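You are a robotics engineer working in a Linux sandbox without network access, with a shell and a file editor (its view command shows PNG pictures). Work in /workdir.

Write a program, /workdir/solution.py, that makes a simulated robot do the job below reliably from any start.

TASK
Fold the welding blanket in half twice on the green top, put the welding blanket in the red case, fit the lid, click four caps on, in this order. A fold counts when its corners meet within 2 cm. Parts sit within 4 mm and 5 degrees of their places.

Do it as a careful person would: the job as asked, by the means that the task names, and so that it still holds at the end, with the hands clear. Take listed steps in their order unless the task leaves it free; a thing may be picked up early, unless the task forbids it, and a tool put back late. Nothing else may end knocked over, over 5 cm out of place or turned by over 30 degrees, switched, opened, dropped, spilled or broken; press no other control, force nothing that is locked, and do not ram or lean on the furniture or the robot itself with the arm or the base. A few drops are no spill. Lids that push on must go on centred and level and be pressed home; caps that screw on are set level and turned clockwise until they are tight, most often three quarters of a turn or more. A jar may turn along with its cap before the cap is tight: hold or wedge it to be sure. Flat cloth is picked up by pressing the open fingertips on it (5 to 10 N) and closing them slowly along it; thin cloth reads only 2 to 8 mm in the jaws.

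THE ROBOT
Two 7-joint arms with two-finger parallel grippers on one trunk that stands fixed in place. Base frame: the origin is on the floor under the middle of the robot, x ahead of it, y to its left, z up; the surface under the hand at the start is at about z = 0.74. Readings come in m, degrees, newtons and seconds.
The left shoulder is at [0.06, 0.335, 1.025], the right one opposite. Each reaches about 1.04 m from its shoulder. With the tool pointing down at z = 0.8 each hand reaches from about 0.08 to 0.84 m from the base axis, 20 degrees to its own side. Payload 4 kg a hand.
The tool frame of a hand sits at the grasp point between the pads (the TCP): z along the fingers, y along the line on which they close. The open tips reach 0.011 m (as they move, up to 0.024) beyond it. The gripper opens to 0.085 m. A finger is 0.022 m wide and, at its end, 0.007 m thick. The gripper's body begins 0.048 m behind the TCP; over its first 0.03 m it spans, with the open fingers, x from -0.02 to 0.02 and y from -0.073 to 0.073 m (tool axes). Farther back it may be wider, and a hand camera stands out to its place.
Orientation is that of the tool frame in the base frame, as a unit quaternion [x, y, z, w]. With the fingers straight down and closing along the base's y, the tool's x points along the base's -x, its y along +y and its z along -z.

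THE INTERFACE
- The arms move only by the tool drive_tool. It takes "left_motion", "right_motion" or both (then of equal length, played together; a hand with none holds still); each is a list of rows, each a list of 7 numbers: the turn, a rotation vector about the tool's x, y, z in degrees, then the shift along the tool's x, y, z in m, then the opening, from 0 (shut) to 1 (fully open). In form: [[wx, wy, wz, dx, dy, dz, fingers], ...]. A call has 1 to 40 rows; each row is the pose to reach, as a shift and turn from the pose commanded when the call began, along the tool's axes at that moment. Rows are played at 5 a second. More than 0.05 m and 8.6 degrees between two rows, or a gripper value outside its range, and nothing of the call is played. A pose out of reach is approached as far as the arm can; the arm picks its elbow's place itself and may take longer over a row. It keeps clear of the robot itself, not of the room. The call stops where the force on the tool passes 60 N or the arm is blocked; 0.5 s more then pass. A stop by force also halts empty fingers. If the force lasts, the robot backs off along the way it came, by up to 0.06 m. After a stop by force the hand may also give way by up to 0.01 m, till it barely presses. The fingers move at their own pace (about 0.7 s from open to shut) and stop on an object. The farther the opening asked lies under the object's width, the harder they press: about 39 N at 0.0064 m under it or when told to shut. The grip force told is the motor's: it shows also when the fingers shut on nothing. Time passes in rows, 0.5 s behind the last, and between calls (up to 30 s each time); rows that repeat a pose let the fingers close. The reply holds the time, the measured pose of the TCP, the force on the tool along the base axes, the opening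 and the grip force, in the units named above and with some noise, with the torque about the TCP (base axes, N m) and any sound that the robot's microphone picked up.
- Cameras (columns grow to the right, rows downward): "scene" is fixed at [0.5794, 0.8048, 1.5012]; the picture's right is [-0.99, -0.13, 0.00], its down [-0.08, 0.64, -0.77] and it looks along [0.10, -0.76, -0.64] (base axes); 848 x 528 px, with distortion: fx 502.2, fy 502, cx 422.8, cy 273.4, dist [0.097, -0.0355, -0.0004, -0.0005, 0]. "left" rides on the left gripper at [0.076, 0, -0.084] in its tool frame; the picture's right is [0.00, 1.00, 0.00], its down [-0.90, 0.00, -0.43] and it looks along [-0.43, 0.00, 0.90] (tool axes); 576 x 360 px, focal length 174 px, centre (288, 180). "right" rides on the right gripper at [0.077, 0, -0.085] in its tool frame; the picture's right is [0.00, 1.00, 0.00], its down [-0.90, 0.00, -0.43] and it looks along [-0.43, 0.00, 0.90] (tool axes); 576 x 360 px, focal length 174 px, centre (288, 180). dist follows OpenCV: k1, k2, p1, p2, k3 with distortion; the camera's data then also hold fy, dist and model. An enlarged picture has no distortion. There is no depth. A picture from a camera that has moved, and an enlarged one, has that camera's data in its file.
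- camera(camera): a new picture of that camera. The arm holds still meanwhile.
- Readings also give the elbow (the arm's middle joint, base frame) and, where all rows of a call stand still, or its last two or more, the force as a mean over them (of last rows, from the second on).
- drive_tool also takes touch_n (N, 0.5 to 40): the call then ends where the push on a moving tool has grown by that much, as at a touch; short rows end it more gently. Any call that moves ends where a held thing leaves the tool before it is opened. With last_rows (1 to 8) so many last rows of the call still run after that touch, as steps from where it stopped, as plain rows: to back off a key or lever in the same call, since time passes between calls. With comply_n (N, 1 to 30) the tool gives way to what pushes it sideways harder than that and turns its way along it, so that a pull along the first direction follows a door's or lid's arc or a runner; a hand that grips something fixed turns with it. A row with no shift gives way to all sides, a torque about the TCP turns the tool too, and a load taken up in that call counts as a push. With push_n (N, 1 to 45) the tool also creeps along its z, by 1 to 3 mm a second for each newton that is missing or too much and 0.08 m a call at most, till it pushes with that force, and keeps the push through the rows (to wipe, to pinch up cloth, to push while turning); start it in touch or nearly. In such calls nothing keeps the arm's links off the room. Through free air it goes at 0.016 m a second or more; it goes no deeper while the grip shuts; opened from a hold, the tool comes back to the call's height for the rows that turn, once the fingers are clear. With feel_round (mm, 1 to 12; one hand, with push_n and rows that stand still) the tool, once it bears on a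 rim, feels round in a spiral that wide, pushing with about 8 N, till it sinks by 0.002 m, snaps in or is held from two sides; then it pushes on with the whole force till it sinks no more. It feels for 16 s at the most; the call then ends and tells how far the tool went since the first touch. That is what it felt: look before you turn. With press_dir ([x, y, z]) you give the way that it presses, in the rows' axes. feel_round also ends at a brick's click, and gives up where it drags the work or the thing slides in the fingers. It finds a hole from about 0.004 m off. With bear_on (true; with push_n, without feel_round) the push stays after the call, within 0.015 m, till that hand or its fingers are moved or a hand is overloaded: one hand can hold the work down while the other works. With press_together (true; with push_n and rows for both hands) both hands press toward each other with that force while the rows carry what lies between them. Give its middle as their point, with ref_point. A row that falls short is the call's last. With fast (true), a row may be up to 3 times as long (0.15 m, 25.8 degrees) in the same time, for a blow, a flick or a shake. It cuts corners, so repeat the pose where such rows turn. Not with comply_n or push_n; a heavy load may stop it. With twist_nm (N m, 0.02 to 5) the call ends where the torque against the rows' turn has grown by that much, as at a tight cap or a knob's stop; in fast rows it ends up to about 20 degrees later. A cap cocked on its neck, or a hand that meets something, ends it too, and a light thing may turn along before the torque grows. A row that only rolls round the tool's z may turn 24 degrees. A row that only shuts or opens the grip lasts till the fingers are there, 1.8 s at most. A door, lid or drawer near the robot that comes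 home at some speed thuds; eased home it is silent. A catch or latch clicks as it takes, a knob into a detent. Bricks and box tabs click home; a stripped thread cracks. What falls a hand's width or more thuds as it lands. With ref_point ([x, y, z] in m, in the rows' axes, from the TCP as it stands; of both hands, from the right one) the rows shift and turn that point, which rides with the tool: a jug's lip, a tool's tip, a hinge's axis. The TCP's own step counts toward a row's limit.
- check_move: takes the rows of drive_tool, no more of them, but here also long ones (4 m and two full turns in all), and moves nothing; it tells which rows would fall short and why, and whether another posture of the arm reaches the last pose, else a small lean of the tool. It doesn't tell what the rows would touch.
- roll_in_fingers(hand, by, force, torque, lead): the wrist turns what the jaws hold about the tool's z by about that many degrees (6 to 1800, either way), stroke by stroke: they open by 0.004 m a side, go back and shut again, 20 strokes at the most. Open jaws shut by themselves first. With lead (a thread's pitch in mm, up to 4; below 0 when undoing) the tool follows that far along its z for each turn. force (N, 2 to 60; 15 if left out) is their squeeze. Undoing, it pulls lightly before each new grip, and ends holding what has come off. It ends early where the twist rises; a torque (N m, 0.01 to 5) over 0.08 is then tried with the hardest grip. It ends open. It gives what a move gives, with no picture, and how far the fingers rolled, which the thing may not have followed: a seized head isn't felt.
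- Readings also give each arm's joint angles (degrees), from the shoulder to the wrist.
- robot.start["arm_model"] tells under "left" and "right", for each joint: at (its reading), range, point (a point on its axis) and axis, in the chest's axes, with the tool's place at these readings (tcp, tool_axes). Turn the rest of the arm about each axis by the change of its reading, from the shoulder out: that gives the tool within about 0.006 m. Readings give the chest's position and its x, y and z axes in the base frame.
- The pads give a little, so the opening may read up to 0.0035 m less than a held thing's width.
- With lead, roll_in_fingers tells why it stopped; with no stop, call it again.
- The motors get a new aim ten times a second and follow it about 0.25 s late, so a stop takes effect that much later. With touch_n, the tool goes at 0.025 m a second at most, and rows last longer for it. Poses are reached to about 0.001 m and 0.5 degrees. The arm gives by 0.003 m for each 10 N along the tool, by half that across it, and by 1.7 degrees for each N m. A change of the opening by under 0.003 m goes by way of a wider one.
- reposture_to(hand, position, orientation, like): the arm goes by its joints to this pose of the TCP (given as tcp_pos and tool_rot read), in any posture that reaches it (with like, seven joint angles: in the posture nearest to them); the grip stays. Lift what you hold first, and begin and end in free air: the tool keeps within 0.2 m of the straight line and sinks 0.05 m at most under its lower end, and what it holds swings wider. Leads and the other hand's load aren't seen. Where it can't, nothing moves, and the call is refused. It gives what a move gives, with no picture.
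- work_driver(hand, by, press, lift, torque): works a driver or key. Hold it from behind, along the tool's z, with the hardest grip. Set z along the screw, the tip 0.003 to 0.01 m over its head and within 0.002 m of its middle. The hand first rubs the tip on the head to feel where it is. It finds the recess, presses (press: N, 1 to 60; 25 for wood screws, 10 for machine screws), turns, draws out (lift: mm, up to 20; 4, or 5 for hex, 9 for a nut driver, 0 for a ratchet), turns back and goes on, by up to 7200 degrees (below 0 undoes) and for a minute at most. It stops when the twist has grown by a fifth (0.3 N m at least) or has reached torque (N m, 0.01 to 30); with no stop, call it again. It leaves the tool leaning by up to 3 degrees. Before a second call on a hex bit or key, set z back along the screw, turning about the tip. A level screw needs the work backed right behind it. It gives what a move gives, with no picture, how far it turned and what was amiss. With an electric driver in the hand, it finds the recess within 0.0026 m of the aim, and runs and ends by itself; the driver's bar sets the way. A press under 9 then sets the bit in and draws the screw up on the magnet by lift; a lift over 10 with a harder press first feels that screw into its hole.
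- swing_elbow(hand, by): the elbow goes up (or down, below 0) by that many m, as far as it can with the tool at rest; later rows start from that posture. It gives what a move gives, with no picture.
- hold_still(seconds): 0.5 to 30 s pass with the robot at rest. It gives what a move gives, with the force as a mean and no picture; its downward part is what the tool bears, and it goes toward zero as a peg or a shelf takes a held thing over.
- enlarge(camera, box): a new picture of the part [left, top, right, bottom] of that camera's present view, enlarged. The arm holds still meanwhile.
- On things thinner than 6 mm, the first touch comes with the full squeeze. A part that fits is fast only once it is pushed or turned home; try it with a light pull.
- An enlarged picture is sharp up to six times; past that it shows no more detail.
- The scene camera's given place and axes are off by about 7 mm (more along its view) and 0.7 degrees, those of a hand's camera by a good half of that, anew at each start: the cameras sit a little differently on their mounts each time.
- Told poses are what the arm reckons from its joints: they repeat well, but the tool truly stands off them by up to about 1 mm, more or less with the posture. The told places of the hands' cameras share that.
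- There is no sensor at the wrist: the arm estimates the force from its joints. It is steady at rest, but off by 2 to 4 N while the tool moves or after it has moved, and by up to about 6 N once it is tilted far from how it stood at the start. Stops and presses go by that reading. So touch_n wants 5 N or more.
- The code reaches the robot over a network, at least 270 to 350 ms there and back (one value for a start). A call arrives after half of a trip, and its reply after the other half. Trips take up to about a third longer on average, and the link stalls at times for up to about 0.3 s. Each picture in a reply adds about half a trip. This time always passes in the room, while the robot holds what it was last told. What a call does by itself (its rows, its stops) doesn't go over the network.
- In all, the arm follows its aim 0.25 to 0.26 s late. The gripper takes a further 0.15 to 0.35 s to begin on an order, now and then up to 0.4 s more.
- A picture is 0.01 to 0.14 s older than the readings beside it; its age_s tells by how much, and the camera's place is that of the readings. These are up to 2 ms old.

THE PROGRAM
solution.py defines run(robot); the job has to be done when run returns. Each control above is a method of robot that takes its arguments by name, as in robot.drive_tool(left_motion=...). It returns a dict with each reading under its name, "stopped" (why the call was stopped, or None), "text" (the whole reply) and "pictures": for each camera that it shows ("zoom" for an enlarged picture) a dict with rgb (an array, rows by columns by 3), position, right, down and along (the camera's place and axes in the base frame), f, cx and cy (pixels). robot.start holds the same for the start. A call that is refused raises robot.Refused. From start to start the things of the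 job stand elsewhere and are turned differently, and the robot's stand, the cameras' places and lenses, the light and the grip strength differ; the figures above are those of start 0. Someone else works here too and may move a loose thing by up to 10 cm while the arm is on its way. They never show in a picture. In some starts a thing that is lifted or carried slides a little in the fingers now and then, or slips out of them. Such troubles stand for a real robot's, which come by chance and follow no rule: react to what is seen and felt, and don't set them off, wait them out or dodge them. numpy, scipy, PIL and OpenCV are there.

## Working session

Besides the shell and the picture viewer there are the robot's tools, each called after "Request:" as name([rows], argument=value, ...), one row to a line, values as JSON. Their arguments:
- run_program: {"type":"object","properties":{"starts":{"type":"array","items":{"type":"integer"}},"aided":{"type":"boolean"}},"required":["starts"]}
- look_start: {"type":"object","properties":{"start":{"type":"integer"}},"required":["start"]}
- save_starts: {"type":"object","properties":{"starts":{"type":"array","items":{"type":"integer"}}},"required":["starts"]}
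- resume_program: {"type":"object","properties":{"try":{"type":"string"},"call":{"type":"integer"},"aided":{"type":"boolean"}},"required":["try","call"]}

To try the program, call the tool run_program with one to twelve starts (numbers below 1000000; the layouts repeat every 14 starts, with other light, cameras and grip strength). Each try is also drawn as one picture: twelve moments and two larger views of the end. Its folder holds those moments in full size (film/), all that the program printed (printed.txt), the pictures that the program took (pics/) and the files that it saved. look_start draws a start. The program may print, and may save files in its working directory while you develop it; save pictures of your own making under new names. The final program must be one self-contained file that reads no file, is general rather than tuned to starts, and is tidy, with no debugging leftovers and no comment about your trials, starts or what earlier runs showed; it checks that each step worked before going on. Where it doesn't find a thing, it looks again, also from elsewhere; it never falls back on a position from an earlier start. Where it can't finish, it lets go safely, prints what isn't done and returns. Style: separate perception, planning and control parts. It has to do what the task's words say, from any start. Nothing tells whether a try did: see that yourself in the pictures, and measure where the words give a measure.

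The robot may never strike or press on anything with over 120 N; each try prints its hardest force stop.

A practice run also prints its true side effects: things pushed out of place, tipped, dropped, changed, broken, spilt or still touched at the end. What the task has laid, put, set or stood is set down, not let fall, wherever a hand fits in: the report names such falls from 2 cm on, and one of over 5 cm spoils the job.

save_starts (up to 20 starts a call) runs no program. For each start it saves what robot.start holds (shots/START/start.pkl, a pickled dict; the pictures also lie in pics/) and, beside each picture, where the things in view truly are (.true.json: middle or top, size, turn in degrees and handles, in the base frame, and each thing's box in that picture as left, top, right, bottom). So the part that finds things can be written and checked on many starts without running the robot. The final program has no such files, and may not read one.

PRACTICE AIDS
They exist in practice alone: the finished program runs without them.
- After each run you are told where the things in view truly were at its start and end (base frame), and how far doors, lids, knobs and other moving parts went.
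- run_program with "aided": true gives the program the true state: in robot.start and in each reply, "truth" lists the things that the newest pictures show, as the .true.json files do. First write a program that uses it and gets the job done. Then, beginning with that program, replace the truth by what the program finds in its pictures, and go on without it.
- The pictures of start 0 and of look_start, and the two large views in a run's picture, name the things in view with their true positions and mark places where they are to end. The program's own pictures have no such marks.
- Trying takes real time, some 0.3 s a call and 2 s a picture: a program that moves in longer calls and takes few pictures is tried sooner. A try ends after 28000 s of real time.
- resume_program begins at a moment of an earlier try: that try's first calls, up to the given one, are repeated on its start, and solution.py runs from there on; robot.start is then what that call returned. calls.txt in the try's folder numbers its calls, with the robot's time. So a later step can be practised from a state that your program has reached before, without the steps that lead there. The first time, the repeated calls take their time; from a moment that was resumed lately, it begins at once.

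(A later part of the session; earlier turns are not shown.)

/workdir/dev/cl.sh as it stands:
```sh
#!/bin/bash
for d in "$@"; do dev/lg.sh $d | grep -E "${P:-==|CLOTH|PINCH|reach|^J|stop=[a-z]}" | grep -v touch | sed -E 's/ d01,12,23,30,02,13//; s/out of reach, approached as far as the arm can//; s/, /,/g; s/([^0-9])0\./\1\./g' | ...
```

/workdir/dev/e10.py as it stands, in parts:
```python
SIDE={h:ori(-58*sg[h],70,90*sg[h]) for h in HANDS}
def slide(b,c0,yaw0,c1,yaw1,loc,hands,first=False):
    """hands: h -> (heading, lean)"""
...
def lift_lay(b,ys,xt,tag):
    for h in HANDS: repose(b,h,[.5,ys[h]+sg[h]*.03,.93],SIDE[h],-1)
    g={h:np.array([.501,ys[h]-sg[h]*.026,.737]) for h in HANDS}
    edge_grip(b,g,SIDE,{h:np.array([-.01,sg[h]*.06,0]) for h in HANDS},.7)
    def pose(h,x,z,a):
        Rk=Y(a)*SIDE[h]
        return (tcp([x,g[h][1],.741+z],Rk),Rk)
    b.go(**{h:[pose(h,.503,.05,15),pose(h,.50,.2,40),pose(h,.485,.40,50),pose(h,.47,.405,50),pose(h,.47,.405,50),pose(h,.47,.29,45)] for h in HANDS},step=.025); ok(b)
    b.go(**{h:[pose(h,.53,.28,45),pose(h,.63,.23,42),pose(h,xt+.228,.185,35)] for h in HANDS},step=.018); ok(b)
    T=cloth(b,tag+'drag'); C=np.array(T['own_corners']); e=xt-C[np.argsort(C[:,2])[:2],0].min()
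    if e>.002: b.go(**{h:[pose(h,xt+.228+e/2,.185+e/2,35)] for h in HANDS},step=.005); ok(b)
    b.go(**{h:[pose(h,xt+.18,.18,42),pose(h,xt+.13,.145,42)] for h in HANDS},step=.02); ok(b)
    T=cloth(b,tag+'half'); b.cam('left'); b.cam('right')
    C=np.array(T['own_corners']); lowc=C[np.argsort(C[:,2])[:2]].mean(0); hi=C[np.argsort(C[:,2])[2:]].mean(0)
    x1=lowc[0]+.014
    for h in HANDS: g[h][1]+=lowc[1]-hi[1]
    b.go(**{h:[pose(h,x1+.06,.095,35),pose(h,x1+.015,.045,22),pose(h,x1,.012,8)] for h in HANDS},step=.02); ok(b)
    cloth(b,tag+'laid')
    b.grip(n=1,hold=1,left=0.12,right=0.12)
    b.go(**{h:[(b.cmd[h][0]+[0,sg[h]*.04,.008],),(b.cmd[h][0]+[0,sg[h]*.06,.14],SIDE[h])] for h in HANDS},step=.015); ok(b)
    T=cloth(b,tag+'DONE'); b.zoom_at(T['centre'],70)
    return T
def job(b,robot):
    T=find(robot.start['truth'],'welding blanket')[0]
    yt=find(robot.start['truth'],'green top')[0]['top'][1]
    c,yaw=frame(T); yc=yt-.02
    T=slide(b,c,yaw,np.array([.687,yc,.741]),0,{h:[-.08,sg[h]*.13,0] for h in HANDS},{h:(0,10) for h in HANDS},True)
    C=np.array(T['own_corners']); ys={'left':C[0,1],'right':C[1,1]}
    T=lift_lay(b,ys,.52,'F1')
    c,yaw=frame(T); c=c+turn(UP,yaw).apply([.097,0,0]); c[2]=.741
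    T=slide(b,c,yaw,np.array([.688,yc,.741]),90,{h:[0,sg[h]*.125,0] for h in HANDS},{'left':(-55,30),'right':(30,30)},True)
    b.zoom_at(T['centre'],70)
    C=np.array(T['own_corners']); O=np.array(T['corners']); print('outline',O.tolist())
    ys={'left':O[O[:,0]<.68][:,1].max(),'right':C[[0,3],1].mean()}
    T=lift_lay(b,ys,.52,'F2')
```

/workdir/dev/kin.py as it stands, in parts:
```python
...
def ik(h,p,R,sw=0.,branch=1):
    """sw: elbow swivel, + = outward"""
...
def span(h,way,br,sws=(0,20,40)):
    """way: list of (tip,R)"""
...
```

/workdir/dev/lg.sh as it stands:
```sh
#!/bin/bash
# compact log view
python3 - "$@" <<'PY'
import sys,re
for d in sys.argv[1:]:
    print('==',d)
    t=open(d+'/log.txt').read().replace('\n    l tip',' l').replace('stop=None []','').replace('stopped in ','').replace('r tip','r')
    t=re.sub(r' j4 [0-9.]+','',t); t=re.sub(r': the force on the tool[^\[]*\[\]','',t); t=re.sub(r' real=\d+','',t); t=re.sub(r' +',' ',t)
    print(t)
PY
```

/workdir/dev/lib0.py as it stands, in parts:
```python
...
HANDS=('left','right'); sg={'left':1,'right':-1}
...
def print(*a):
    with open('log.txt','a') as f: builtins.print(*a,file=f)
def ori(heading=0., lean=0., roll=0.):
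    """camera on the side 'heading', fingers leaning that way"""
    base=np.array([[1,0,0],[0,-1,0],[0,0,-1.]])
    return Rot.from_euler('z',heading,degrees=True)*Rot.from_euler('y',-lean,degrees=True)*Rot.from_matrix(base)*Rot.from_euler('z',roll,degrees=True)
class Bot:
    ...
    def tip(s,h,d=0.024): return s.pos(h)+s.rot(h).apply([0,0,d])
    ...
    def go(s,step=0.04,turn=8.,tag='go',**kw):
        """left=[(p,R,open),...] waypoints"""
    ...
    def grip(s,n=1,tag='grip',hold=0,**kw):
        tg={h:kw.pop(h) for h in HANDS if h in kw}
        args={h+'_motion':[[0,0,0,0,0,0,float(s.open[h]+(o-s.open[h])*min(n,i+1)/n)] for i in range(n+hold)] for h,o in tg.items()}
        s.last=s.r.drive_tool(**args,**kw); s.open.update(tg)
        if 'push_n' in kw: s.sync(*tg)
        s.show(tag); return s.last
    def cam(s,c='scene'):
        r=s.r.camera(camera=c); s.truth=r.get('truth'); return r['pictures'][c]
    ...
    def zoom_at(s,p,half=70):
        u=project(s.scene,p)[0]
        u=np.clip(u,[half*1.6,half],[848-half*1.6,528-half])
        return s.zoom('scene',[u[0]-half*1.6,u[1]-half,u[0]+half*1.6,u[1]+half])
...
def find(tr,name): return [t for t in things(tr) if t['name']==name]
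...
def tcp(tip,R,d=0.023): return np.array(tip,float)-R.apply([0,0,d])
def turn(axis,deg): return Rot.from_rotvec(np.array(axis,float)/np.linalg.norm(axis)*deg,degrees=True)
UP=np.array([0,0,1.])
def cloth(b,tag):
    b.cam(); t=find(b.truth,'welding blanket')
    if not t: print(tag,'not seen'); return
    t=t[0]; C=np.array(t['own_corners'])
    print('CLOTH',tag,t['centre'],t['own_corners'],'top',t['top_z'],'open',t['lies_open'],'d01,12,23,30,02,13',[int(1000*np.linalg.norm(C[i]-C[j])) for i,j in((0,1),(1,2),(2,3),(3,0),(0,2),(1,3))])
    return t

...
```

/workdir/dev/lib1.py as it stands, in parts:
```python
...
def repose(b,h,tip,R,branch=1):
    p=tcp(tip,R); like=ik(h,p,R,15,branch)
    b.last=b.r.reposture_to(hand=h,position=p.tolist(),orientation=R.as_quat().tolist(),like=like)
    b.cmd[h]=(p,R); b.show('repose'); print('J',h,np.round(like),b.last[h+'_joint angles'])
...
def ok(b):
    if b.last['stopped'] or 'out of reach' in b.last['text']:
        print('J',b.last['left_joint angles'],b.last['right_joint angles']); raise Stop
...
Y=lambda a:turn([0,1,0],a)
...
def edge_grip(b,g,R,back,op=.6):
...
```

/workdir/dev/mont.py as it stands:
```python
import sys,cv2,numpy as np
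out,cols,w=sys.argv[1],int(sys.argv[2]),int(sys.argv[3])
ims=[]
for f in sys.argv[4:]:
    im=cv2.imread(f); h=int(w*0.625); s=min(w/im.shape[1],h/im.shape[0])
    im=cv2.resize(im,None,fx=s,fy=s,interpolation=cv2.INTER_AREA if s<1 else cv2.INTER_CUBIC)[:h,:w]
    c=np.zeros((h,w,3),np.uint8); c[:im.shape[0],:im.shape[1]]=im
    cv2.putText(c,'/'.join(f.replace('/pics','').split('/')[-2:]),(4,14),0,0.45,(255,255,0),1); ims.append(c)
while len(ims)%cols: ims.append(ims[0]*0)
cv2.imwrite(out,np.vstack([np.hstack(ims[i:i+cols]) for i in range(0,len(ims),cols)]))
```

Request:
run_program(starts=[1,3,8], aided=true)

```text
start 1: the program ran to its end; ended at 164 s after 56 calls; force stops 0; side effects: none; picture: runs/016_start1/film.png
truly, at the start (base frame, m): welding blanket middle [0.775, 0.091, 0.741], its own corners [[0.578, 0.303, 0.741], [0.569, -0.099, 0.741], [0.966, -0.114, 0.741], [0.975, 0.287, 0.741]], 100% lying open; green top top [0.87, 0.1, 0.74], turned -90.0 degrees; blanket case top [0.715, -0.285, 0.744], turned -90.0 degrees; case lid middle [0.76, 0.515, 0.758], turned 0.0 degrees; black cap middle [0.538, 0.43, 0.748], turned -79.0 degrees; black cap middle [0.583, 0.421, 0.748], turned 61.0 degrees; black cap middle [0.583, 0.555, 0.748], turned -127.0 degrees; black cap middle [0.547, 0.373, 0.748], turned 109.0 degrees
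truly, at the end (base frame, m): welding blanket middle [0.612, 0.063, 0.744], its own corners [[0.52, -0.032, 0.746], [0.517, -0.028, 0.741], [0.515, -0.022, 0.742], [0.517, -0.03, 0.744]], 27% lying open; green top top [0.87, 0.1, 0.74], turned -90.0 degrees; blanket case top [0.715, -0.285, 0.744], turned -90.0 degrees; case lid middle [0.76, 0.515, 0.758], turned 0.0 degrees; black cap middle [0.538, 0.43, 0.748], turned -79.0 degrees; black cap middle [0.583, 0.421, 0.748], turned 61.0 degrees; black cap middle [0.583, 0.555, 0.748], turned -127.0 degrees; black cap middle [0.547, 0.373, 0.748], turned 109.0 degrees; red case middle [0.715, -0.285, 0.773], turned -90.0 degrees

start 3: the program ran to its end; ended at 161 s after 56 calls; force stops 0; side effects: none; picture: runs/016_start3/film.png
truly, at the start (base frame, m): welding blanket middle [0.76, 0.0, 0.741], its own corners [[0.55, 0.2, 0.741], [0.563, -0.201, 0.741], [0.961, -0.194, 0.741], [0.948, 0.207, 0.741]], 100% lying open; green top top [0.87, 0.0, 0.74], turned -90.0 degrees; blanket case top [0.715, -0.385, 0.744], turned -90.0 degrees; case lid middle [0.761, 0.382, 0.758], turned -86.0 degrees; black cap middle [0.566, 0.231, 0.748], turned 158.0 degrees; black cap middle [0.544, 0.284, 0.748], turned 124.0 degrees; black cap middle [0.531, 0.501, 0.748], turned 142.0 degrees; black cap middle [0.568, 0.396, 0.748], turned -152.0 degrees; red case middle [0.715, -0.385, 0.773], turned -90.0 degrees
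truly, at the end (base frame, m): welding blanket middle [0.635, -0.029, 0.743], its own corners [[0.542, -0.134, 0.741], [0.539, -0.121, 0.741], [0.542, -0.118, 0.743], [0.535, -0.112, 0.744]], 27% lying open; green top top [0.87, 0.0, 0.74], turned -90.0 degrees; blanket case top [0.715, -0.385, 0.744], turned -90.0 degrees; case lid middle [0.761, 0.382, 0.758], turned -86.0 degrees; black cap middle [0.566, 0.231, 0.748], turned 158.0 degrees; black cap middle [0.544, 0.284, 0.748], turned 124.0 degrees; black cap middle [0.531, 0.501, 0.748], turned 142.0 degrees; black cap middle [0.568, 0.396, 0.748], turned -152.0 degrees; red case middle [0.715, -0.385, 0.773], turned -90.0 degrees

start 8: the program ran to its end; ended at 156 s after 55 calls; force stops 0; side effects: none; picture: runs/016_start8/film.png
truly, at the start (base frame, m): welding blanket middle [0.738, -0.114, 0.741], its own corners [[0.53, 0.087, 0.741], [0.542, -0.314, 0.741], [0.939, -0.309, 0.741], [0.927, 0.093, 0.741]], 100% lying open; green top top [0.87, -0.1, 0.74], turned -90.0 degrees; blanket case top [0.715, -0.485, 0.744], turned -90.0 degrees; case lid middle [0.765, 0.308, 0.758], turned -170.0 degrees; black cap middle [0.56, 0.137, 0.748], turned -68.0 degrees; black cap middle [0.554, 0.212, 0.748], turned 72.0 degrees; black cap middle [0.578, 0.337, 0.748], turned -155.0 degrees; black cap middle [0.541, 0.418, 0.748], turned -119.0 degrees; red case middle [0.715, -0.485, 0.773], turned -90.0 degrees
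truly, at the end (base frame, m): welding blanket middle [0.615, -0.139, 0.744], its own corners [[0.521, -0.229, 0.745], [0.525, -0.231, 0.741], [0.522, -0.224, 0.742], [0.52, -0.232, 0.744]], 28% lying open; green top top [0.87, -0.1, 0.74], turned -90.0 degrees; blanket case top [0.715, -0.485, 0.744], turned -90.0 degrees; case lid middle [0.765, 0.308, 0.758], turned -170.0 degrees; black cap middle [0.56, 0.137, 0.748], turned -68.0 degrees; black cap middle [0.554, 0.212, 0.748], turned 72.0 degrees; black cap middle [0.578, 0.337, 0.748], turned -155.0 degrees; black cap middle [0.541, 0.418, 0.748], turned -119.0 degrees; red case middle [0.715, -0.485, 0.773], turned -90.0 degrees
```

```bash
cd /workdir && P='==|CLOTH|reach|stop=[a-z]' dev/cl.sh runs/016_*; python3 dev/mont.py /tmp/m.png 3 400 $(ls runs/016_start*/pics/*zoom.png)
```

```text
== runs/016_start1
CLOTH slid [.69,.077,.74] [[.492,.284,.73],[.495,-.116,.726],[.885,-.123,.741],[.885,.278,.741]] top .745 open 1.0 [400,390,401,393,565,554]
CLOTH F1drag [.653,.075,.798] [[.744,.283,.941],[.745,-.113,.94],[.496,-.129,.729],[.487,.27,.721]] top .941 open .71 [396,326,399,338,525,511]
CLOTH F1half [.654,.076,.776] [[.648,.283,.902],[.648,-.114,.901],[.548,-.129,.741],[.538,.272,.741]] top .902 open .51 [397,189,401,195,453,432]
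CLOTH F1laid [.632,.071,.744] [[.549,.269,.773],[.55,-.126,.772],[.548,-.129,.741],[.539,.27,.741]] top .773 open .5 [395,31,399,33,399,397]
CLOTH F1DONE [.632,.071,.742] [[.544,.272,.742],[.542,-.126,.741],[.548,-.129,.741],[.539,.27,.741]] top .757 open .51 [398,6,399,5,401,396]
CLOTH slid [.692,.068,.742] [[.488,-.012,.739],[.885,-.028,.741],[.888,-.022,.741],[.489,-.017,.734]] top .757 open .5 [397,6,399,7,400,396]
CLOTH F2drag [.678,.068,.797] [[.742,-.011,.942],[.519,-.028,.741],[.517,-.023,.742],[.743,-.015,.941]] top .942 open .34 [300,5,301,4,301,300]
CLOTH F2half [.646,.068,.777] [[.646,-.011,.902],[.518,-.028,.741],[.517,-.023,.742],[.647,-.014,.902]] top .902 open .29 [206,5,206,3,205,206]
CLOTH F2laid [.612,.063,.745] [[.519,-.023,.765],[.518,-.028,.741],[.517,-.023,.742],[.522,-.027,.765]] top .766 open .27 [24,5,23,5,23,24]
CLOTH F2DONE [.612,.063,.744] [[.52,-.032,.746],[.517,-.028,.741],[.515,-.022,.742],[.517,-.03,.744]] top .761 open .27 [7,6,8,4,11,3]
== runs/016_start3
CLOTH slid [.691,-.021,.74] [[.492,.183,.729],[.495,-.217,.729],[.888,-.218,.741],[.884,.182,.741]] top .744 open 1.0 [400,393,400,392,563,557]
CLOTH F1drag [.652,-.024,.797] [[.743,.182,.941],[.746,-.215,.939],[.492,-.226,.729],[.488,.171,.719]] top .941 open .7 [397,329,397,338,523,513]
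CLOTH F1half [.652,-.024,.775] [[.647,.182,.902],[.65,-.215,.899],[.545,-.228,.741],[.535,.173,.741]] top .902 open .52 [397,190,401,196,452,434]
CLOTH F1laid [.63,-.028,.744] [[.543,.17,.772],[.548,-.226,.771],[.545,-.228,.741],[.537,.172,.741]] top .772 open .51 [396,30,400,31,399,399]
CLOTH F1DONE [.629,-.028,.742] [[.529,.168,.742],[.542,-.229,.743],[.545,-.228,.741],[.536,.172,.741]] top .758 open .52 [397,3,400,8,396,401]
CLOTH slid [.692,-.029,.742] [[.491,-.12,.74],[.886,-.127,.743],[.886,-.124,.741],[.488,-.109,.734]] top .755 open .51 [395,3,398,12,395,398]
CLOTH F2drag [.652,-.027,.8] [[.749,-.126,.943],[.498,-.117,.711],[.49,-.114,.72],[.74,-.107,.942]] top .943 open .36 [341,12,334,21,341,334]
CLOTH F2half [.658,-.028,.777] [[.653,-.126,.902],[.539,-.121,.741],[.542,-.118,.743],[.644,-.107,.903]] top .903 open .27 [197,4,190,21,194,193]
CLOTH F2laid [.635,-.029,.745] [[.547,-.129,.775],[.539,-.121,.741],[.542,-.118,.743],[.541,-.11,.771]] top .775 open .27 [35,4,29,20,34,32]
CLOTH F2DONE [.635,-.029,.743] [[.542,-.134,.741],[.539,-.121,.741],[.542,-.118,.743],[.535,-.112,.744]] top .76 open .27 [13,4,9,23,16,10]
== runs/016_start8
CLOTH slid [.691,-.122,.74] [[.492,.083,.729],[.496,-.318,.728],[.887,-.321,.741],[.884,.08,.741]] top .744 open 1.0 [401,391,401,392,565,555]
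CLOTH F1drag [.654,-.126,.798] [[.742,.082,.94],[.744,-.313,.94],[.496,-.331,.732],[.492,.068,.716]] top .94 open .7 [395,324,399,335,523,508]
CLOTH F1half [.654,-.126,.776] [[.647,.082,.901],[.648,-.314,.901],[.551,-.332,.741],[.536,.068,.741]] top .901 open .51 [396,187,400,195,454,429]
CLOTH F1laid [.632,-.132,.744] [[.547,.065,.772],[.55,-.329,.772],[.551,-.332,.741],[.537,.068,.741]] top .772 open .5 [394,31,400,32,398,398]
CLOTH F1DONE [.632,-.132,.742] [[.545,.068,.743],[.544,-.33,.742],[.551,-.332,.741],[.537,.068,.741]] top .757 open .5 [398,7,400,8,400,398]
CLOTH slid [.69,-.132,.742] [[.487,-.209,.737],[.884,-.229,.742],[.886,-.222,.741],[.488,-.216,.733]] top .757 open .5 [397,7,398,8,399,396]
CLOTH F2drag [.681,-.131,.798] [[.739,-.205,.945],[.526,-.231,.741],[.523,-.224,.742],[.74,-.21,.944]] top .945 open .34 [296,7,296,5,297,295]
CLOTH F2half [.65,-.131,.778] [[.643,-.205,.906],[.526,-.231,.741],[.523,-.224,.742],[.645,-.21,.906]] top .906 open .29 [203,7,204,5,204,204]
CLOTH F2laid [.615,-.139,.745] [[.522,-.225,.767],[.525,-.231,.741],[.522,-.224,.742],[.524,-.23,.767]] top .767 open .27 [26,7,25,5,25,26]
CLOTH F2DONE [.615,-.139,.744] [[.521,-.229,.745],[.525,-.231,.741],[.522,-.224,.742],[.52,-.232,.744]] top .76 open .28 [6,7,8,3,5,5]
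```

View /tmp/m.png

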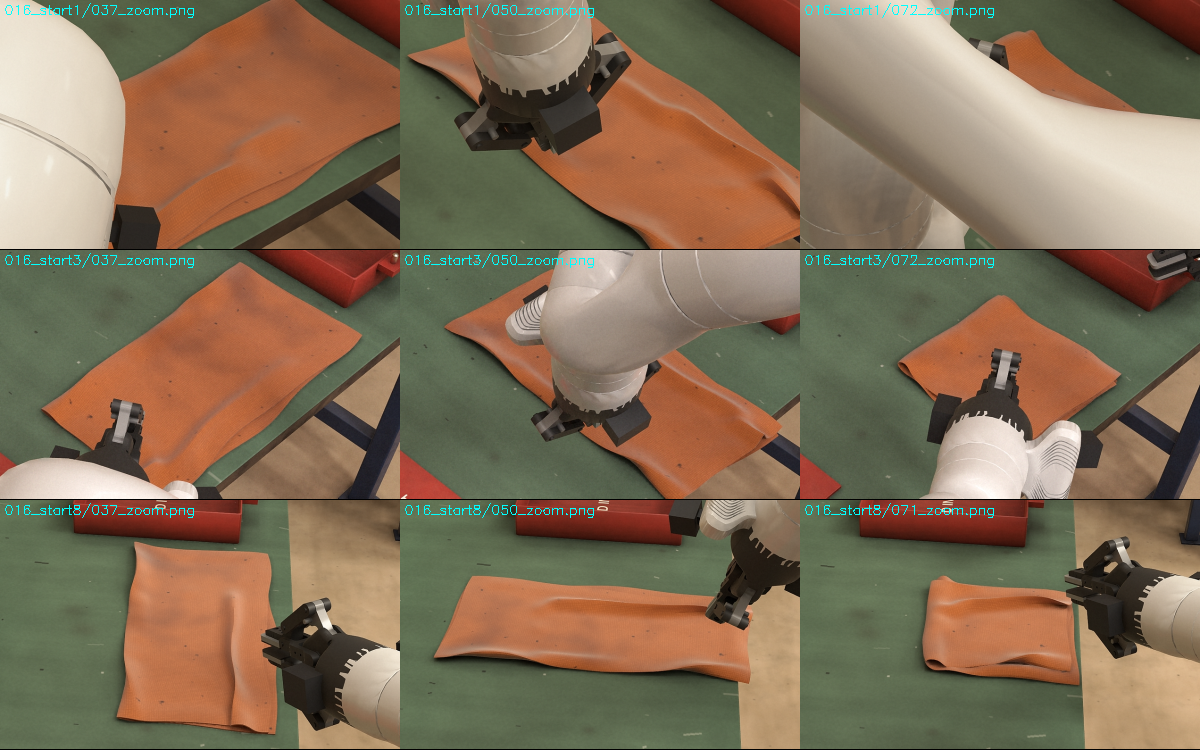

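```bash
cd /workdir && cat > dev/e11.py <<'E'
def job(b,robot):
    T=cloth(b,'now'); cs=np.array(find(b.truth,'blanket case')[0]['top'])
    c=np.array(T['centre']); c[2]=.744; h='right'
    b.go(left=(b.cmd['left'][0]+[0,.15,.1],))
    repose(b,h,[.56,c[1]-.1,.92],ori(0,10))
    c1=c.copy(); c1[0]+=.483-np.array(T['own_corners'])[:,0].mean()
    T=slide(b,c,0,c1,0,{h:[-.03,0,0]},{h:(0,10)})
    b.go(left=(b.cmd['left'][0]+[-.05,.1,0],))
    C=np.array(T['own_corners']); y0=C[:,1].mean()
    if MODE==1: g=np.array([.503,y0+.085,.738]); G=ori(-20,62,-90); back=np.array([-.045,.01,0]); br=1; ps=0; L=.185
    else: g=np.array([.501,y0+.03,.738]); G=SIDE[h]; back=np.array([-.01,-.06,0]); br=-1; ps=45; L=.245
    repose(b,h,g+[0,0,.17],G,br)
    edge_grip(b,{h:g},{h:G},{h:back},.7)
    d=turn(UP,ps).apply([1,0,0]); ax=np.cross(UP,d)
    def pose(p,z,a):
        R=turn(ax,a)*G; return tcp([p[0],p[1],.741+z],R),R
    b.go(right=[pose(g,.03,10),pose(g+d*.04,.12,35),pose(g+d*.08,L+.02,55),pose(g+d*.08,L+.09,55)],step=.02,turn=5); ok(b)
    s=L-(.1 if MODE==1 else .135)
    b.go(right=[pose(cs+d*(L-s),L+.09,55)],step=.025); ok(b)
    cloth(b,'hang'); b.zoom_at(cs+[0,0,.15],70)
    b.go(right=[pose(cs+d*(L-s),L+.01,55),pose(cs+d*(L-s-.03),L-.03,55),pose(cs+d*(.11-s),.115,55)],step=.015); ok(b)
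    b.zoom_at(cs,45)
    b.go(right=[pose(cs+d*(.04-s),.05,58),pose(cs+d*(.012-s),.025,60)],step=.015); ok(b)
    cloth(b,'laid'); b.zoom_at(cs,45)
    b.grip(n=1,hold=1,right=.2)
    b.go(right=[pose(cs+d*(-.005-s),.035,60),pose(cs+d*(-.02-s),.07,60),pose(cs+d*(-s),.15,60)],step=.01); ok(b)
    repose(b,h,cs+[-.04,0,.16],ori(0,20)); b.grip(right=1)
    cloth(b,'DONE'); b.cam('right')
E
(cat dev/lib0.py dev/lib1.py dev/e10.py dev/e11.py; echo MODE=1) > solution.py
```

```text
(no output)
```

Request:
resume_program(try="016_start1", call=56, aided=true)

```text
start 1: the program ran to its end; ended at 202 s after 16 calls; force stops 0; side effects: weld blanket is still touched; picture: runs/017_start1/film.png
truly, at the start (base frame, m): welding blanket middle [0.775, 0.091, 0.741], its own corners [[0.578, 0.303, 0.741], [0.569, -0.099, 0.741], [0.966, -0.114, 0.741], [0.975, 0.287, 0.741]], 100% lying open; green top top [0.87, 0.1, 0.74], turned -90.0 degrees; blanket case top [0.715, -0.285, 0.744], turned -90.0 degrees; case lid middle [0.76, 0.515, 0.758], turned 0.0 degrees; black cap middle [0.538, 0.43, 0.748], turned -79.0 degrees; black cap middle [0.583, 0.421, 0.748], turned 61.0 degrees; black cap middle [0.583, 0.555, 0.748], turned -127.0 degrees; black cap middle [0.547, 0.373, 0.748], turned 109.0 degrees
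truly, at the end (base frame, m): welding blanket middle [0.581, 0.057, 0.895], its own corners [[0.524, -0.002, 0.951], [0.559, 0.057, 0.926], [0.537, 0.02, 0.978], [0.533, 0.014, 0.971]], 9% lying open; green top top [0.87, 0.1, 0.74], turned -90.0 degrees; blanket case top [0.715, -0.285, 0.744], turned -90.0 degrees; case lid middle [0.76, 0.515, 0.758], turned 0.0 degrees; black cap middle [0.538, 0.43, 0.748], turned -79.0 degrees; black cap middle [0.583, 0.421, 0.748], turned 61.0 degrees; black cap middle [0.583, 0.555, 0.748], turned -127.0 degrees; black cap middle [0.547, 0.373, 0.748], turned 109.0 degrees; red case middle [0.715, -0.285, 0.773], turned -90.0 degrees
```

```bash
cd /workdir && (cat dev/lib0.py dev/lib1.py dev/e10.py dev/e11.py; echo MODE=2) > solution.py
```

```text
(no output)
```

Request:
resume_program(try="016_start1", call=56, aided=true)

```text
start 1: the program ran to its end; ended at 208 s after 17 calls; force stops 0; side effects: weld blanket is still touched; picture: runs/018_start1/film.png
truly, at the start (base frame, m): welding blanket middle [0.775, 0.091, 0.741], its own corners [[0.578, 0.303, 0.741], [0.569, -0.099, 0.741], [0.966, -0.114, 0.741], [0.975, 0.287, 0.741]], 100% lying open; green top top [0.87, 0.1, 0.74], turned -90.0 degrees; blanket case top [0.715, -0.285, 0.744], turned -90.0 degrees; case lid middle [0.76, 0.515, 0.758], turned 0.0 degrees; black cap middle [0.538, 0.43, 0.748], turned -79.0 degrees; black cap middle [0.583, 0.421, 0.748], turned 61.0 degrees; black cap middle [0.583, 0.555, 0.748], turned -127.0 degrees; black cap middle [0.547, 0.373, 0.748], turned 109.0 degrees
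truly, at the end (base frame, m): welding blanket middle [0.698, -0.077, 0.979], its own corners [[0.703, -0.097, 1.119], [0.689, -0.084, 1.104], [0.687, -0.081, 1.104], [0.69, -0.086, 1.112]], 9% lying open; green top top [0.87, 0.1, 0.74], turned -90.0 degrees; blanket case top [0.715, -0.285, 0.744], turned -90.0 degrees; case lid middle [0.76, 0.515, 0.758], turned 0.0 degrees; black cap middle [0.547, 0.373, 0.748], turned 109.0 degrees; red case middle [0.715, -0.285, 0.773], turned -90.0 degrees
```

```bash
cd /workdir && P='==|CLOTH|PINCH|reach|stop=[a-z]' dev/cl.sh runs/01[78]_*; python3 dev/mont.py /tmp/m.png 4 400 $(for r in 017 018; do ls runs/${r}_start*/pics/*.png | grep -v scene | tail -4; done)
```

```text
== runs/017_start1
CLOTH now [.612,.064,.744] [[.52,-.031,.746],[.517,-.026,.741],[.516,-.021,.742],[.516,-.029,.744]] top .761 open .27 [7,5,8,4,11,4]
CLOTH slid [.579,.063,.743] [[.49,-.034,.739],[.489,-.028,.729],[.488,-.023,.729],[.486,-.031,.734]] top .76 open .27 [11,5,9,7,15,6]
[PINCH0] t=193.3 l [.4832 .4376 .9929] F[.2,-2.3,-.9] w .0103 .0 | r [.5165 .0507 .7373] F[-2.1,-.7,-.3] w .0597 .1 |
[PINCH] t=195.3 l [.4831 .4375 .993 ] F[.0,-1.8,-.9] w .0103 .0 | r [.5051 .0563 .7421] F[.5,-1.8,5.5] w .0065 15.3 |
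[go] t=201.3 stop=None ['right hand : row 15 (row 15: joint 4,6 at its end (1 is at the shoulder); short by .01 m and 1.0 degrees)'] l [.4832 .4376 .9929] F[.2,-1.3,-.9] w .0103 .2 | r [.5829 .0545 .9702] F[1.0,-1.5,-1.4] w .0042 37.7 |
CLOTH stop [.582,.057,.895] [[.524,.006,.95],[.56,.057,.926],[.537,.024,.978],[.533,.019,.97]] top .998 open .09 [66,65,10,25,35,64]
== runs/018_start1
CLOTH now [.612,.064,.744] [[.52,-.031,.746],[.517,-.026,.741],[.516,-.021,.742],[.516,-.029,.744]] top .761 open .27 [7,5,8,4,11,4]
CLOTH slid [.579,.063,.743] [[.489,-.034,.739],[.489,-.027,.728],[.488,-.023,.729],[.486,-.031,.734]] top .76 open .27 [13,4,9,6,14,7]
[PINCH0] t=197.9 l [.4835 .4374 .993 ] F[-.2,-2.5,-.8] w .0103 .1 | r [.5065 .0111 .7382] F[-1.5,.7,-2.2] w .0597 .1 |
[PINCH] t=200.4 l [.4833 .4374 .993 ] F[-.1,-1.8,-.5] w .0103 .1 | r [.5011 .0032 .7425] F[-4.1,-.1,5.3] w .0049 37.6 |
[go] t=207.8 stop=None ['right hand : row 8 (row 8: joint 4 at its end (1 is at the shoulder); short by .004 m and .0 degrees)'] l [.4835 .4375 .993 ] F[-.3,-2.6,-.7] w .0103 .1 | r [ .6896 -.072 1.074 ] F[.1,-.2,-2.3] w .0042 37.1 |
CLOTH stop [.698,-.078,.979] [[.703,-.098,1.119],[.689,-.084,1.104],[.687,-.081,1.104],[.69,-.086,1.111]] top 1.119 open .08 [24,3,9,19,27,7]
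```

View /tmp/m.png

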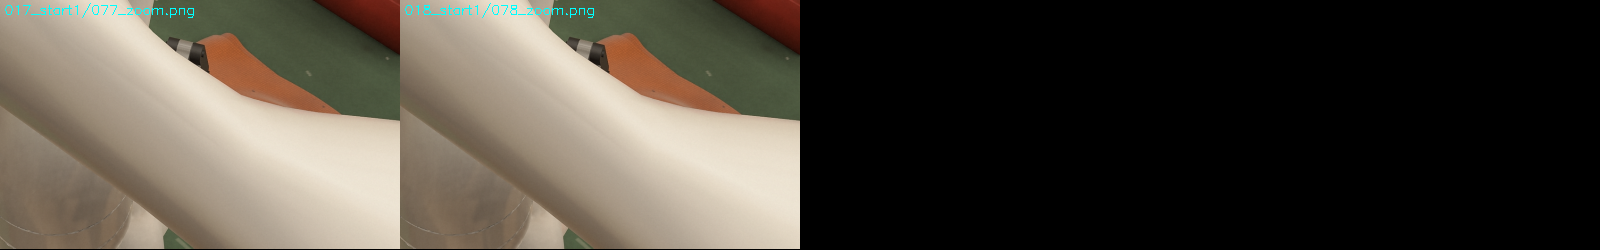

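```bash
cd /workdir && ls runs/017_start1/film | tail -4; python3 - <<'E'
import cv2,numpy as np
o=[]
for r in('017','018'):
    im=cv2.imread(f'/workdir/runs/{r}_start1/film.png'); print(im.shape); h=im.shape[0]; o.append(cv2.resize(im[int(h*.6):],None,fx=.75,fy=.75,interpolation=cv2.INTER_AREA))
cv2.imwrite('/tmp/m.png',np.vstack(o))
E
```

```text
08_161s.png
09_173s.png
10_184s.png
11_202s.png
(1000, 1280, 3)
(1000, 1280, 3)
```

View /tmp/m.png

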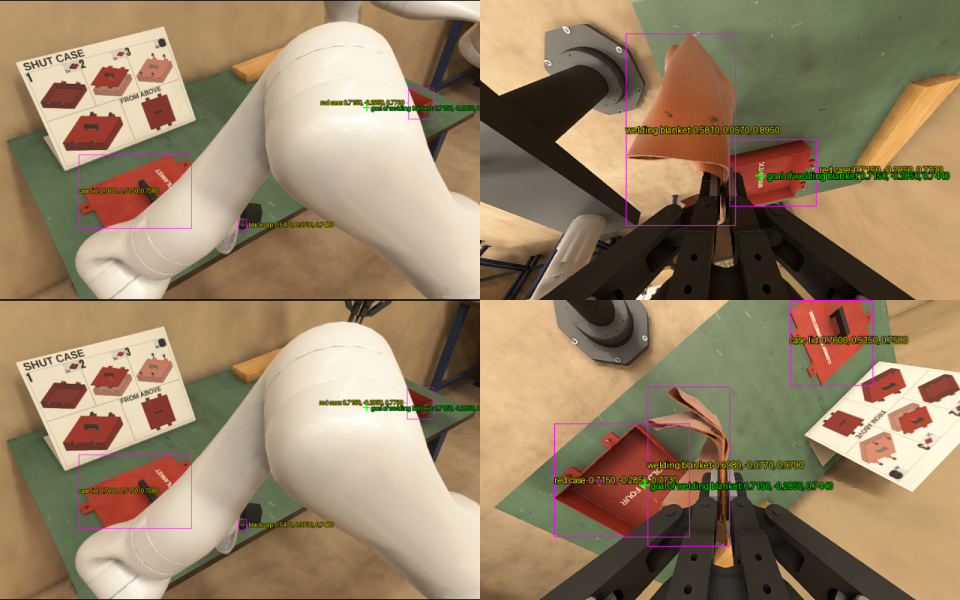

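```bash
cd /workdir && grep -n "" runs/018_start1/calls.txt | tail -6; cat > dev/e12.py <<'E'
def job(b,robot):
    T=cloth(b,'now'); cs=np.array([.715,-.285,.744]); h='right'
    b.go(left=([.45,.45,.95],)); repose(b,'left',[.55,.05,.95],ori(-60,80)); b.grip(left=1)
    g=b.tip(h,.023); G=SIDE[h]; ps=45; L=.25
    d=turn(UP,ps).apply([1,0,0]); ax=np.cross(UP,d)
    def pose(p,z,a):
        R=turn(ax,a)*G; return tcp([p[0],p[1],.741+z],R),R
    b.go(right=[pose(g,.03,10),pose(g+d*.04,.12,25),pose(g+d*.08,L+.02,30),pose(g+d*.08+[0,-.05,0],L+.09,25)],step=.02,turn=5); ok(b)
    s=.105
    b.go(right=[pose(cs+d*(L-s-.01),L+.09,15)],step=.025); ok(b)
    cloth(b,'hang'); b.cam('left')
    b.go(right=[pose(cs+d*(L-s),L+.02,20),pose(cs+d*(L-s-.03),L-.02,28),pose(cs+d*(.11-s),.125,45)],step=.015); ok(b)
    b.cam('left')
    b.go(right=[pose(cs+d*(.04-s),.06,58),pose(cs+d*(.012-s),.025,65)],step=.015); ok(b)
    cloth(b,'laid'); b.zoom_at(cs,45)
    b.grip(n=1,hold=1,right=.2)
    b.go(right=[pose(cs+d*(-.005-s),.035,65),pose(cs+d*(-.02-s),.07,65),pose(cs+d*(-s),.15,60)],step=.01); ok(b)
    repose(b,h,cs+[-.04,0,.16],ori(0,20)); b.grip(right=1)
    cloth(b,'DONE'); b.cam('right')
E
(cat dev/lib0.py dev/lib1.py dev/e10.py dev/e12.py) > solution.py
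```

```text
68:68 196.1 s drive_tool
69:69 197.9 s drive_tool
70:70 200.4 s drive_tool
71:71 205.4 s drive_tool
72:72 207.8 s drive_tool
73:73 208.1 s camera
```

Request:
resume_program(try="018_start1", call=70, aided=true)

```text
start 1: the program ran to its end; ended at 227 s after 8 calls; force stops 0; side effects: weld blanket is still touched; picture: runs/019_start1/film.png
truly, at the start (base frame, m): welding blanket middle [0.775, 0.091, 0.741], its own corners [[0.578, 0.303, 0.741], [0.569, -0.099, 0.741], [0.966, -0.114, 0.741], [0.975, 0.287, 0.741]], 100% lying open; green top top [0.87, 0.1, 0.74], turned -90.0 degrees; blanket case top [0.715, -0.285, 0.744], turned -90.0 degrees; case lid middle [0.76, 0.515, 0.758], turned 0.0 degrees; black cap middle [0.538, 0.43, 0.748], turned -79.0 degrees; black cap middle [0.583, 0.421, 0.748], turned 61.0 degrees; black cap middle [0.583, 0.555, 0.748], turned -127.0 degrees; black cap middle [0.547, 0.373, 0.748], turned 109.0 degrees
truly, at the end (base frame, m): welding blanket middle [0.651, -0.072, 0.942], its own corners [[0.656, -0.129, 1.069], [0.642, -0.112, 1.057], [0.639, -0.108, 1.056], [0.642, -0.115, 1.063]], 8% lying open; green top top [0.87, 0.1, 0.74], turned -90.0 degrees; blanket case top [0.715, -0.285, 0.744], turned -90.0 degrees; case lid middle [0.76, 0.515, 0.758], turned 0.0 degrees; black cap middle [0.538, 0.43, 0.748], turned -79.0 degrees; black cap middle [0.583, 0.421, 0.748], turned 61.0 degrees; black cap middle [0.583, 0.555, 0.748], turned -127.0 degrees; black cap middle [0.547, 0.373, 0.748], turned 109.0 degrees; red case middle [0.715, -0.285, 0.773], turned -90.0 degrees
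```

```bash
cd /workdir && P='==|CLOTH|PINCH|reach|stop=[a-z]' dev/cl.sh runs/019_*; python3 dev/mont.py /tmp/m.png 4 400 $(for r in 019; do ls runs/${r}_start*/pics/*.png | grep -v scene | tail -4; done)
```

```text
== runs/019_start1
CLOTH now [.574,.06,.743] [[.49,-.046,.761],[.486,-.023,.751],[.483,-.021,.752],[.483,-.03,.756]] top .761 open .27 [25,3,9,18,27,9]
[go] t=226.9 stop=row 9 (right hand): the arm was blocked; the commanded pose ['stops so far: 1'] l [.5593 .0407 .9577] F[-.8,-3.5,-.8] w .0851 .0 | r [ .6521 -.0958 1.0356] F[-1.1,-1.4,-5.1] w .0042 38.0 |
CLOTH stop [.673,-.113,.945] [[.656,-.129,1.069],[.643,-.112,1.057],[.64,-.108,1.057],[.642,-.115,1.063]] top 1.069 open .09 [24,5,9,20,29,6]Traceback (most recent call last):
  File "/workdir/dev/mont.py", line 10, in <module>
    cv2.imwrite(out,np.vstack([np.hstack(ims[i:i+cols]) for i in range(0,len(ims),cols)]))
                    ~~~~~~~~~^^^^^^^^^^^^^^^^^^^^^^^^^^^^^^^^^^^^^^^^^^^^^^^^^^^^^^^^^^^^
    return _nx.concatenate(arrs, 0, dtype=dtype, casting=casting)
           ~~~~~~~~~~~~~~~^^^^^^^^^^^^^^^^^^^^^^^^^^^^^^^^^^^^^^^
ValueError: need at least one array to concatenate
```

View /tmp/m.png

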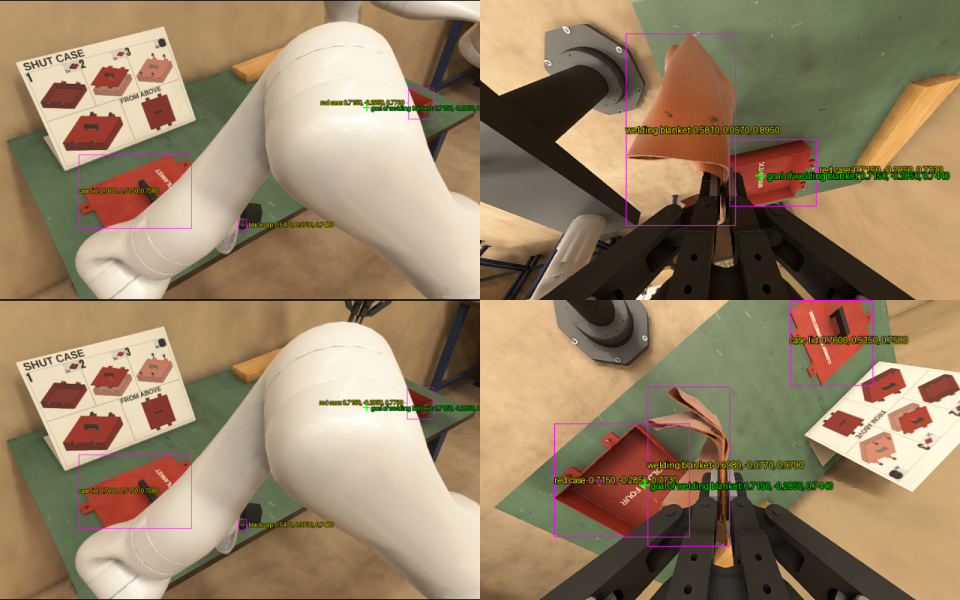

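```bash
cd /workdir && dev/lg.sh runs/019_start1 | tail -7 | cut -c1-250; cat > /tmp/t.py <<'E'
import sys; sys.path.insert(0,'/workdir/dev')
from kin import *
d=turn(UP,45).apply([1,0,0]); ax=np.cross(UP,d)
for yt in(.1,-.1):
  cs=np.array([.715,yt-.385,0]); g=np.array([.5,yt-.1,0]); G=ori(58,70,-90)
  for p,z,a in[(g,0,0),(g+d*.04,.12,25),(g+d*.08,.27,30),(g+d*.08+[0,-.05,0],.34,25),(cs+d*.135,.34,15),(cs+d*.145,.27,20),(cs,.125,45),(cs-d*.093,.025,65)]:
    R=turn(ax,a)*G; print([ik('right',tcp(p+[0,0,.741+z],R),R,sw,-1)[0].round(0) for sw in(0,30)])
E
python3 /tmp/t.py
```

```text
J left [ -15. 47. -21. 130. -120. 65. -177.] [-18.7, 48.9, -24.2, 129.0, -118.3, 62.0, -175.4]
[grip] t=219.2 l [0.5502 0.0491 0.9504] F[0.1, -2.6, -1.0] w 0.0851 0.0 | r [0.5012 0.0031 0.7427] F[-3.2, 0.0, 4.9] w 0.0049 37.7 |
[go] t=224.4 l [0.5505 0.0491 0.9503] F[0.3, -3.0, -0.5] w 0.0851 0.1 | r [0.5608 0.0116 1.0749] F[-2.0, -0.7, -4.2] w 0.0042 38.1 |
[go] t=226.9 stop=row 9 (right hand): the arm was blocked; the commanded pose ['stops so far: 1'] l [0.5593 0.0407 0.9577] F[-0.8, -3.5, -0.8] w 0.0851 0.0 | r [ 0.6521 -0.0958 1.0356] F[-1.1, -1.4, -5.1] w 0.0042 38.0 |
J [-16.7, 49.0, -25.2, 129.8, -124.6, 63.5, -173.3] [-32.4, 55.5, -82.6, 77.0, 33.0, 54.0, 111.9]
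CLOTH stop [0.673, -0.113, 0.945] [[0.656, -0.129, 1.069], [0.643, -0.112, 1.057], [0.64, -0.108, 1.057], [0.642, -0.115, 1.063]] top 1.069 open 0.09 d01,12,23,30,02,13 [24, 5, 9, 20, 29, 6]

[array([ 14.,  73.,   0., 129.,  41., -87., 105.]), array([ -8.,  78., -26., 129.,  40., -67., 128.])]
[array([ 23.,  35.,  -0., 117.,  70., -29.,  44.]), array([ -8.,  43., -46., 117.,  -0.,  -7., 126.])]
[array([ 26.,  24.,  -0.,  95., 136., -35., -32.]), array([  -9.,   33.,  -55.,   95., -167.,  -28.,  -78.])]
[array([ 19.,  16.,  -0.,  96., 133., -42., -25.]), array([ -26.,   27.,  -65.,   96., -179.,  -32.,  -64.])]
[array([ -8.,  47.,   0.,  51., 124., -68., -10.]), array([-22.,  51., -37.,  51., 156., -59., -23.])]
[array([ -6.,  51.,  -0.,  51., 128., -65., -11.]), array([-19.,  55., -36.,  51., 161., -57., -24.])]
[array([ -9.,  51.,  -0.,  62., 150., -65., -16.]), array([ -24.,   55.,  -36.,   62., -177.,  -61.,  -36.])]
[array([ -8.,  58.,  -0.,  63., 168., -67., -27.]), array([ -22.,   62.,  -34.,   63., -160.,  -68.,  -46.])]
[array([-25.,  72.,   0., 126.,  77., -73., 109.]), array([-47.,  77., -27., 126.,  80., -44., 115.])]
[array([ -8.,  33.,  -0., 122.,  96., -43.,  47.]), array([-40.,  42., -47., 122., 120., -14.,  29.])]
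[array([ -1.,  18.,   0., 103., 130., -51.,  -5.]), array([-43.,  29., -62., 103., 169., -37., -38.])]
[array([-10.,  14.,   0.,  99., 129., -62.,  -2.]), array([-58.,  26., -69.,  99., 160., -47., -28.])]
[array([-25.,  61.,  -0.,  22., 125., -90., -13.]), array([-31.,  62., -32.,  22., 154., -86., -18.])]
[array([-23.,  63.,   0.,  26., 130., -86., -10.]), array([-29.,  64., -32.,  26., 159., -81., -16.])]
[array([-26.,  61.,   0.,  40., 153., -83.,  -8.]), array([ -35.,   64.,  -33.,   40., -178.,  -81.,  -19.])]
[array([-25.,  66.,   0.,  43., 171., -81., -13.]), array([ -34.,   69.,  -32.,   43., -159.,  -82.,  -26.])]
```

```bash
cd /workdir && cat > /tmp/t.py <<'E'
import sys; sys.path.insert(0,'/workdir/dev')
from kin import *
d=turn(UP,-45).apply([1,0,0]); ax=np.cross(UP,d)
for yt in(.1,-.1):
  cs=np.array([.715,yt-.385,0]); g=np.array([.5,yt-.04,0]); G=ori(-45,65,-90)
  way=[(p+[0,0,.741+z],turn(ax,a)*G) for p,z,a in[(g,0,0),(g+d*.04,.12,15),(g+d*.08,.27,20),(g+d*.08+[0,-.05,0],.34,20),(cs+d*.135,.34,15),(cs+d*.145,.27,20),(cs,.125,45),(cs-d*.093,.025,62)]]
  print(span('right',way,1))
E
python3 /tmp/t.py
python3 - <<'E'
s=open('/workdir/dev/e10.py').read()
a=s.index("    b.go(**{h:[pose(h,.53,.28,45)"); z=s.index("    T=cloth(b,tag+'half')")
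s=s[:a]+"""    b.go(**{h:[pose(h,.53,.28,45),pose(h,.63,.23,42),pose(h,xt,.19,33)] for h in HANDS},step=.018); ok(b)
    b.go(**{h:[pose(h,.72,.185,40),pose(h,.675,.15,42)] for h in HANDS},step=.02); ok(b)
"""+s[z:]
s=s.replace("pose(h,x1+.06,.095,35),pose(h,x1+.015,.045,22),pose(h,x1,.012,8)","pose(h,x1+.08,.095,35),pose(h,x1+.04,.05,22),pose(h,x1+.015,.02,10),pose(h,x1,.011,5)").replace("ys,.52,'F1'","ys,.763,'F1'").replace("ys,.52,'F2'","ys,.758,'F2'").replace('x1=lowc[0]+.014','x1=lowc[0]+.012')
s=s.replace("    def pose(h,x,z,a):\n        Rk=Y(a)*SIDE[h]\n","    for h in HANDS: g[h][1]+=sg[h]*.002\n    def pose(h,x,z,a):\n        Rk=Y(a)*SIDE[h]\n")
s=s.replace("np.array([.688,yc,.741]),90,{h:[0,sg[h]*.125,0] for h in HANDS},{'left':(-55,30),'right':(30,30)}","np.array([.688,yc+.005,.741]),-90,{h:[0,sg[h]*.12,0] for h in HANDS},{'left':(-30,32),'right':(55,30)}")
s=s.replace("ys={'left':O[O[:,0]<.68][:,1].max(),'right':C[[0,3],1].mean()}","ys={'right':O[O[:,0]<.68][:,1].min(),'left':C[[1,2],1].mean()}")
s+='''    transfer(b,T,np.array(find(robot.start['truth'],'blanket case')[0]['top']))
def transfer(b,T,cs):
    c=np.array(T['centre']); c[2]=.744; h='right'
    repose(b,'left',[.45,.62,.95],ori(0,10))
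    repose(b,h,[.56,c[1]-.1,.92],ori(0,10))
    c1=c.copy(); c1[0]+=.480-np.array(T['own_corners'])[:,0].mean(); c1[1]=cs[1]+.27
    T=slide(b,c,0,c1,0,{h:[-.0,0,0]},{h:(0,10)})
    C=np.array(T['own_corners']); y0=C[:,1].mean()
    g=np.array([.503,y0-.023,.737]); G=ori(-45,65,-90); back=np.array([-.035,.035,0]); L=.25
    repose(b,h,g+[0,0,.17],G,1)
    edge_grip(b,{h:g},{h:G},{h:back},.7)
    carry(b,cs)
def carry(b,cs):
    h='right'; G=ori(-45,65,-90); L=.25; g=b.tip(h,.023)
    cloth(b,'gripped')
    d=turn(UP,-45).apply([1,0,0]); ax=np.cross(UP,d)
    def pose(p,z,a):
        R=turn(ax,a)*G; return tcp([p[0],p[1],.741+z],R),R
    b.go(right=[pose(g,.03,5),pose(g+d*.04,.12,15),pose(g+d*.08,L+.02,22),pose(g+d*.08+[0,-.05,0],L+.08,22)],step=.02,turn=5); ok(b)
    s=.10
    b.go(right=[pose(cs+d*(L-s-.01),L+.08,18)],step=.025); ok(b)
    cloth(b,'hang'); b.zoom_at(cs+[0,0,.15],70)
    b.go(right=[pose(cs+d*(L-s),L+.02,24),pose(cs+d*(L-s-.03),L-.02,30),pose(cs+d*(.11-s),.125,45)],step=.015); ok(b)
    b.zoom_at(cs,45)
    b.go(right=[pose(cs+d*(.04-s),.06,55),pose(cs+d*(.012-s),.025,60)],step=.015); ok(b)
    cloth(b,'laid'); b.zoom_at(cs,45)
    b.grip(n=1,hold=1,right=.2)
    b.go(right=[pose(cs+d*(-.005-s),.035,60),pose(cs+d*(-.02-s),.07,60),pose(cs+d*(-s),.15,60)],step=.01); ok(b)
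    repose(b,h,cs+[-.04,0,.16],ori(0,20)); b.grip(right=1)
    cloth(b,'DONE'); b.cam('right')
'''
open('/workdir/dev/e13.py','w').write(s)
E
cat dev/lib0.py dev/lib1.py dev/e13.py > solution.py
```

```text
j4:51..73 j5:3..56 j6:53..90 j7:-47..31 | j4:51..73 j5:27..73 j6:57..100 j7:-52..15 | j4:51..73 j5:48..90 j6:65..110 j7:-53..5
j4:61..106 j5:2..68 j6:43..70 j7:-75..51 | j4:61..106 j5:27..80 j6:52..86 j7:-80..34 | j4:61..106 j5:48..90 j6:63..103 j7:-81..21
```

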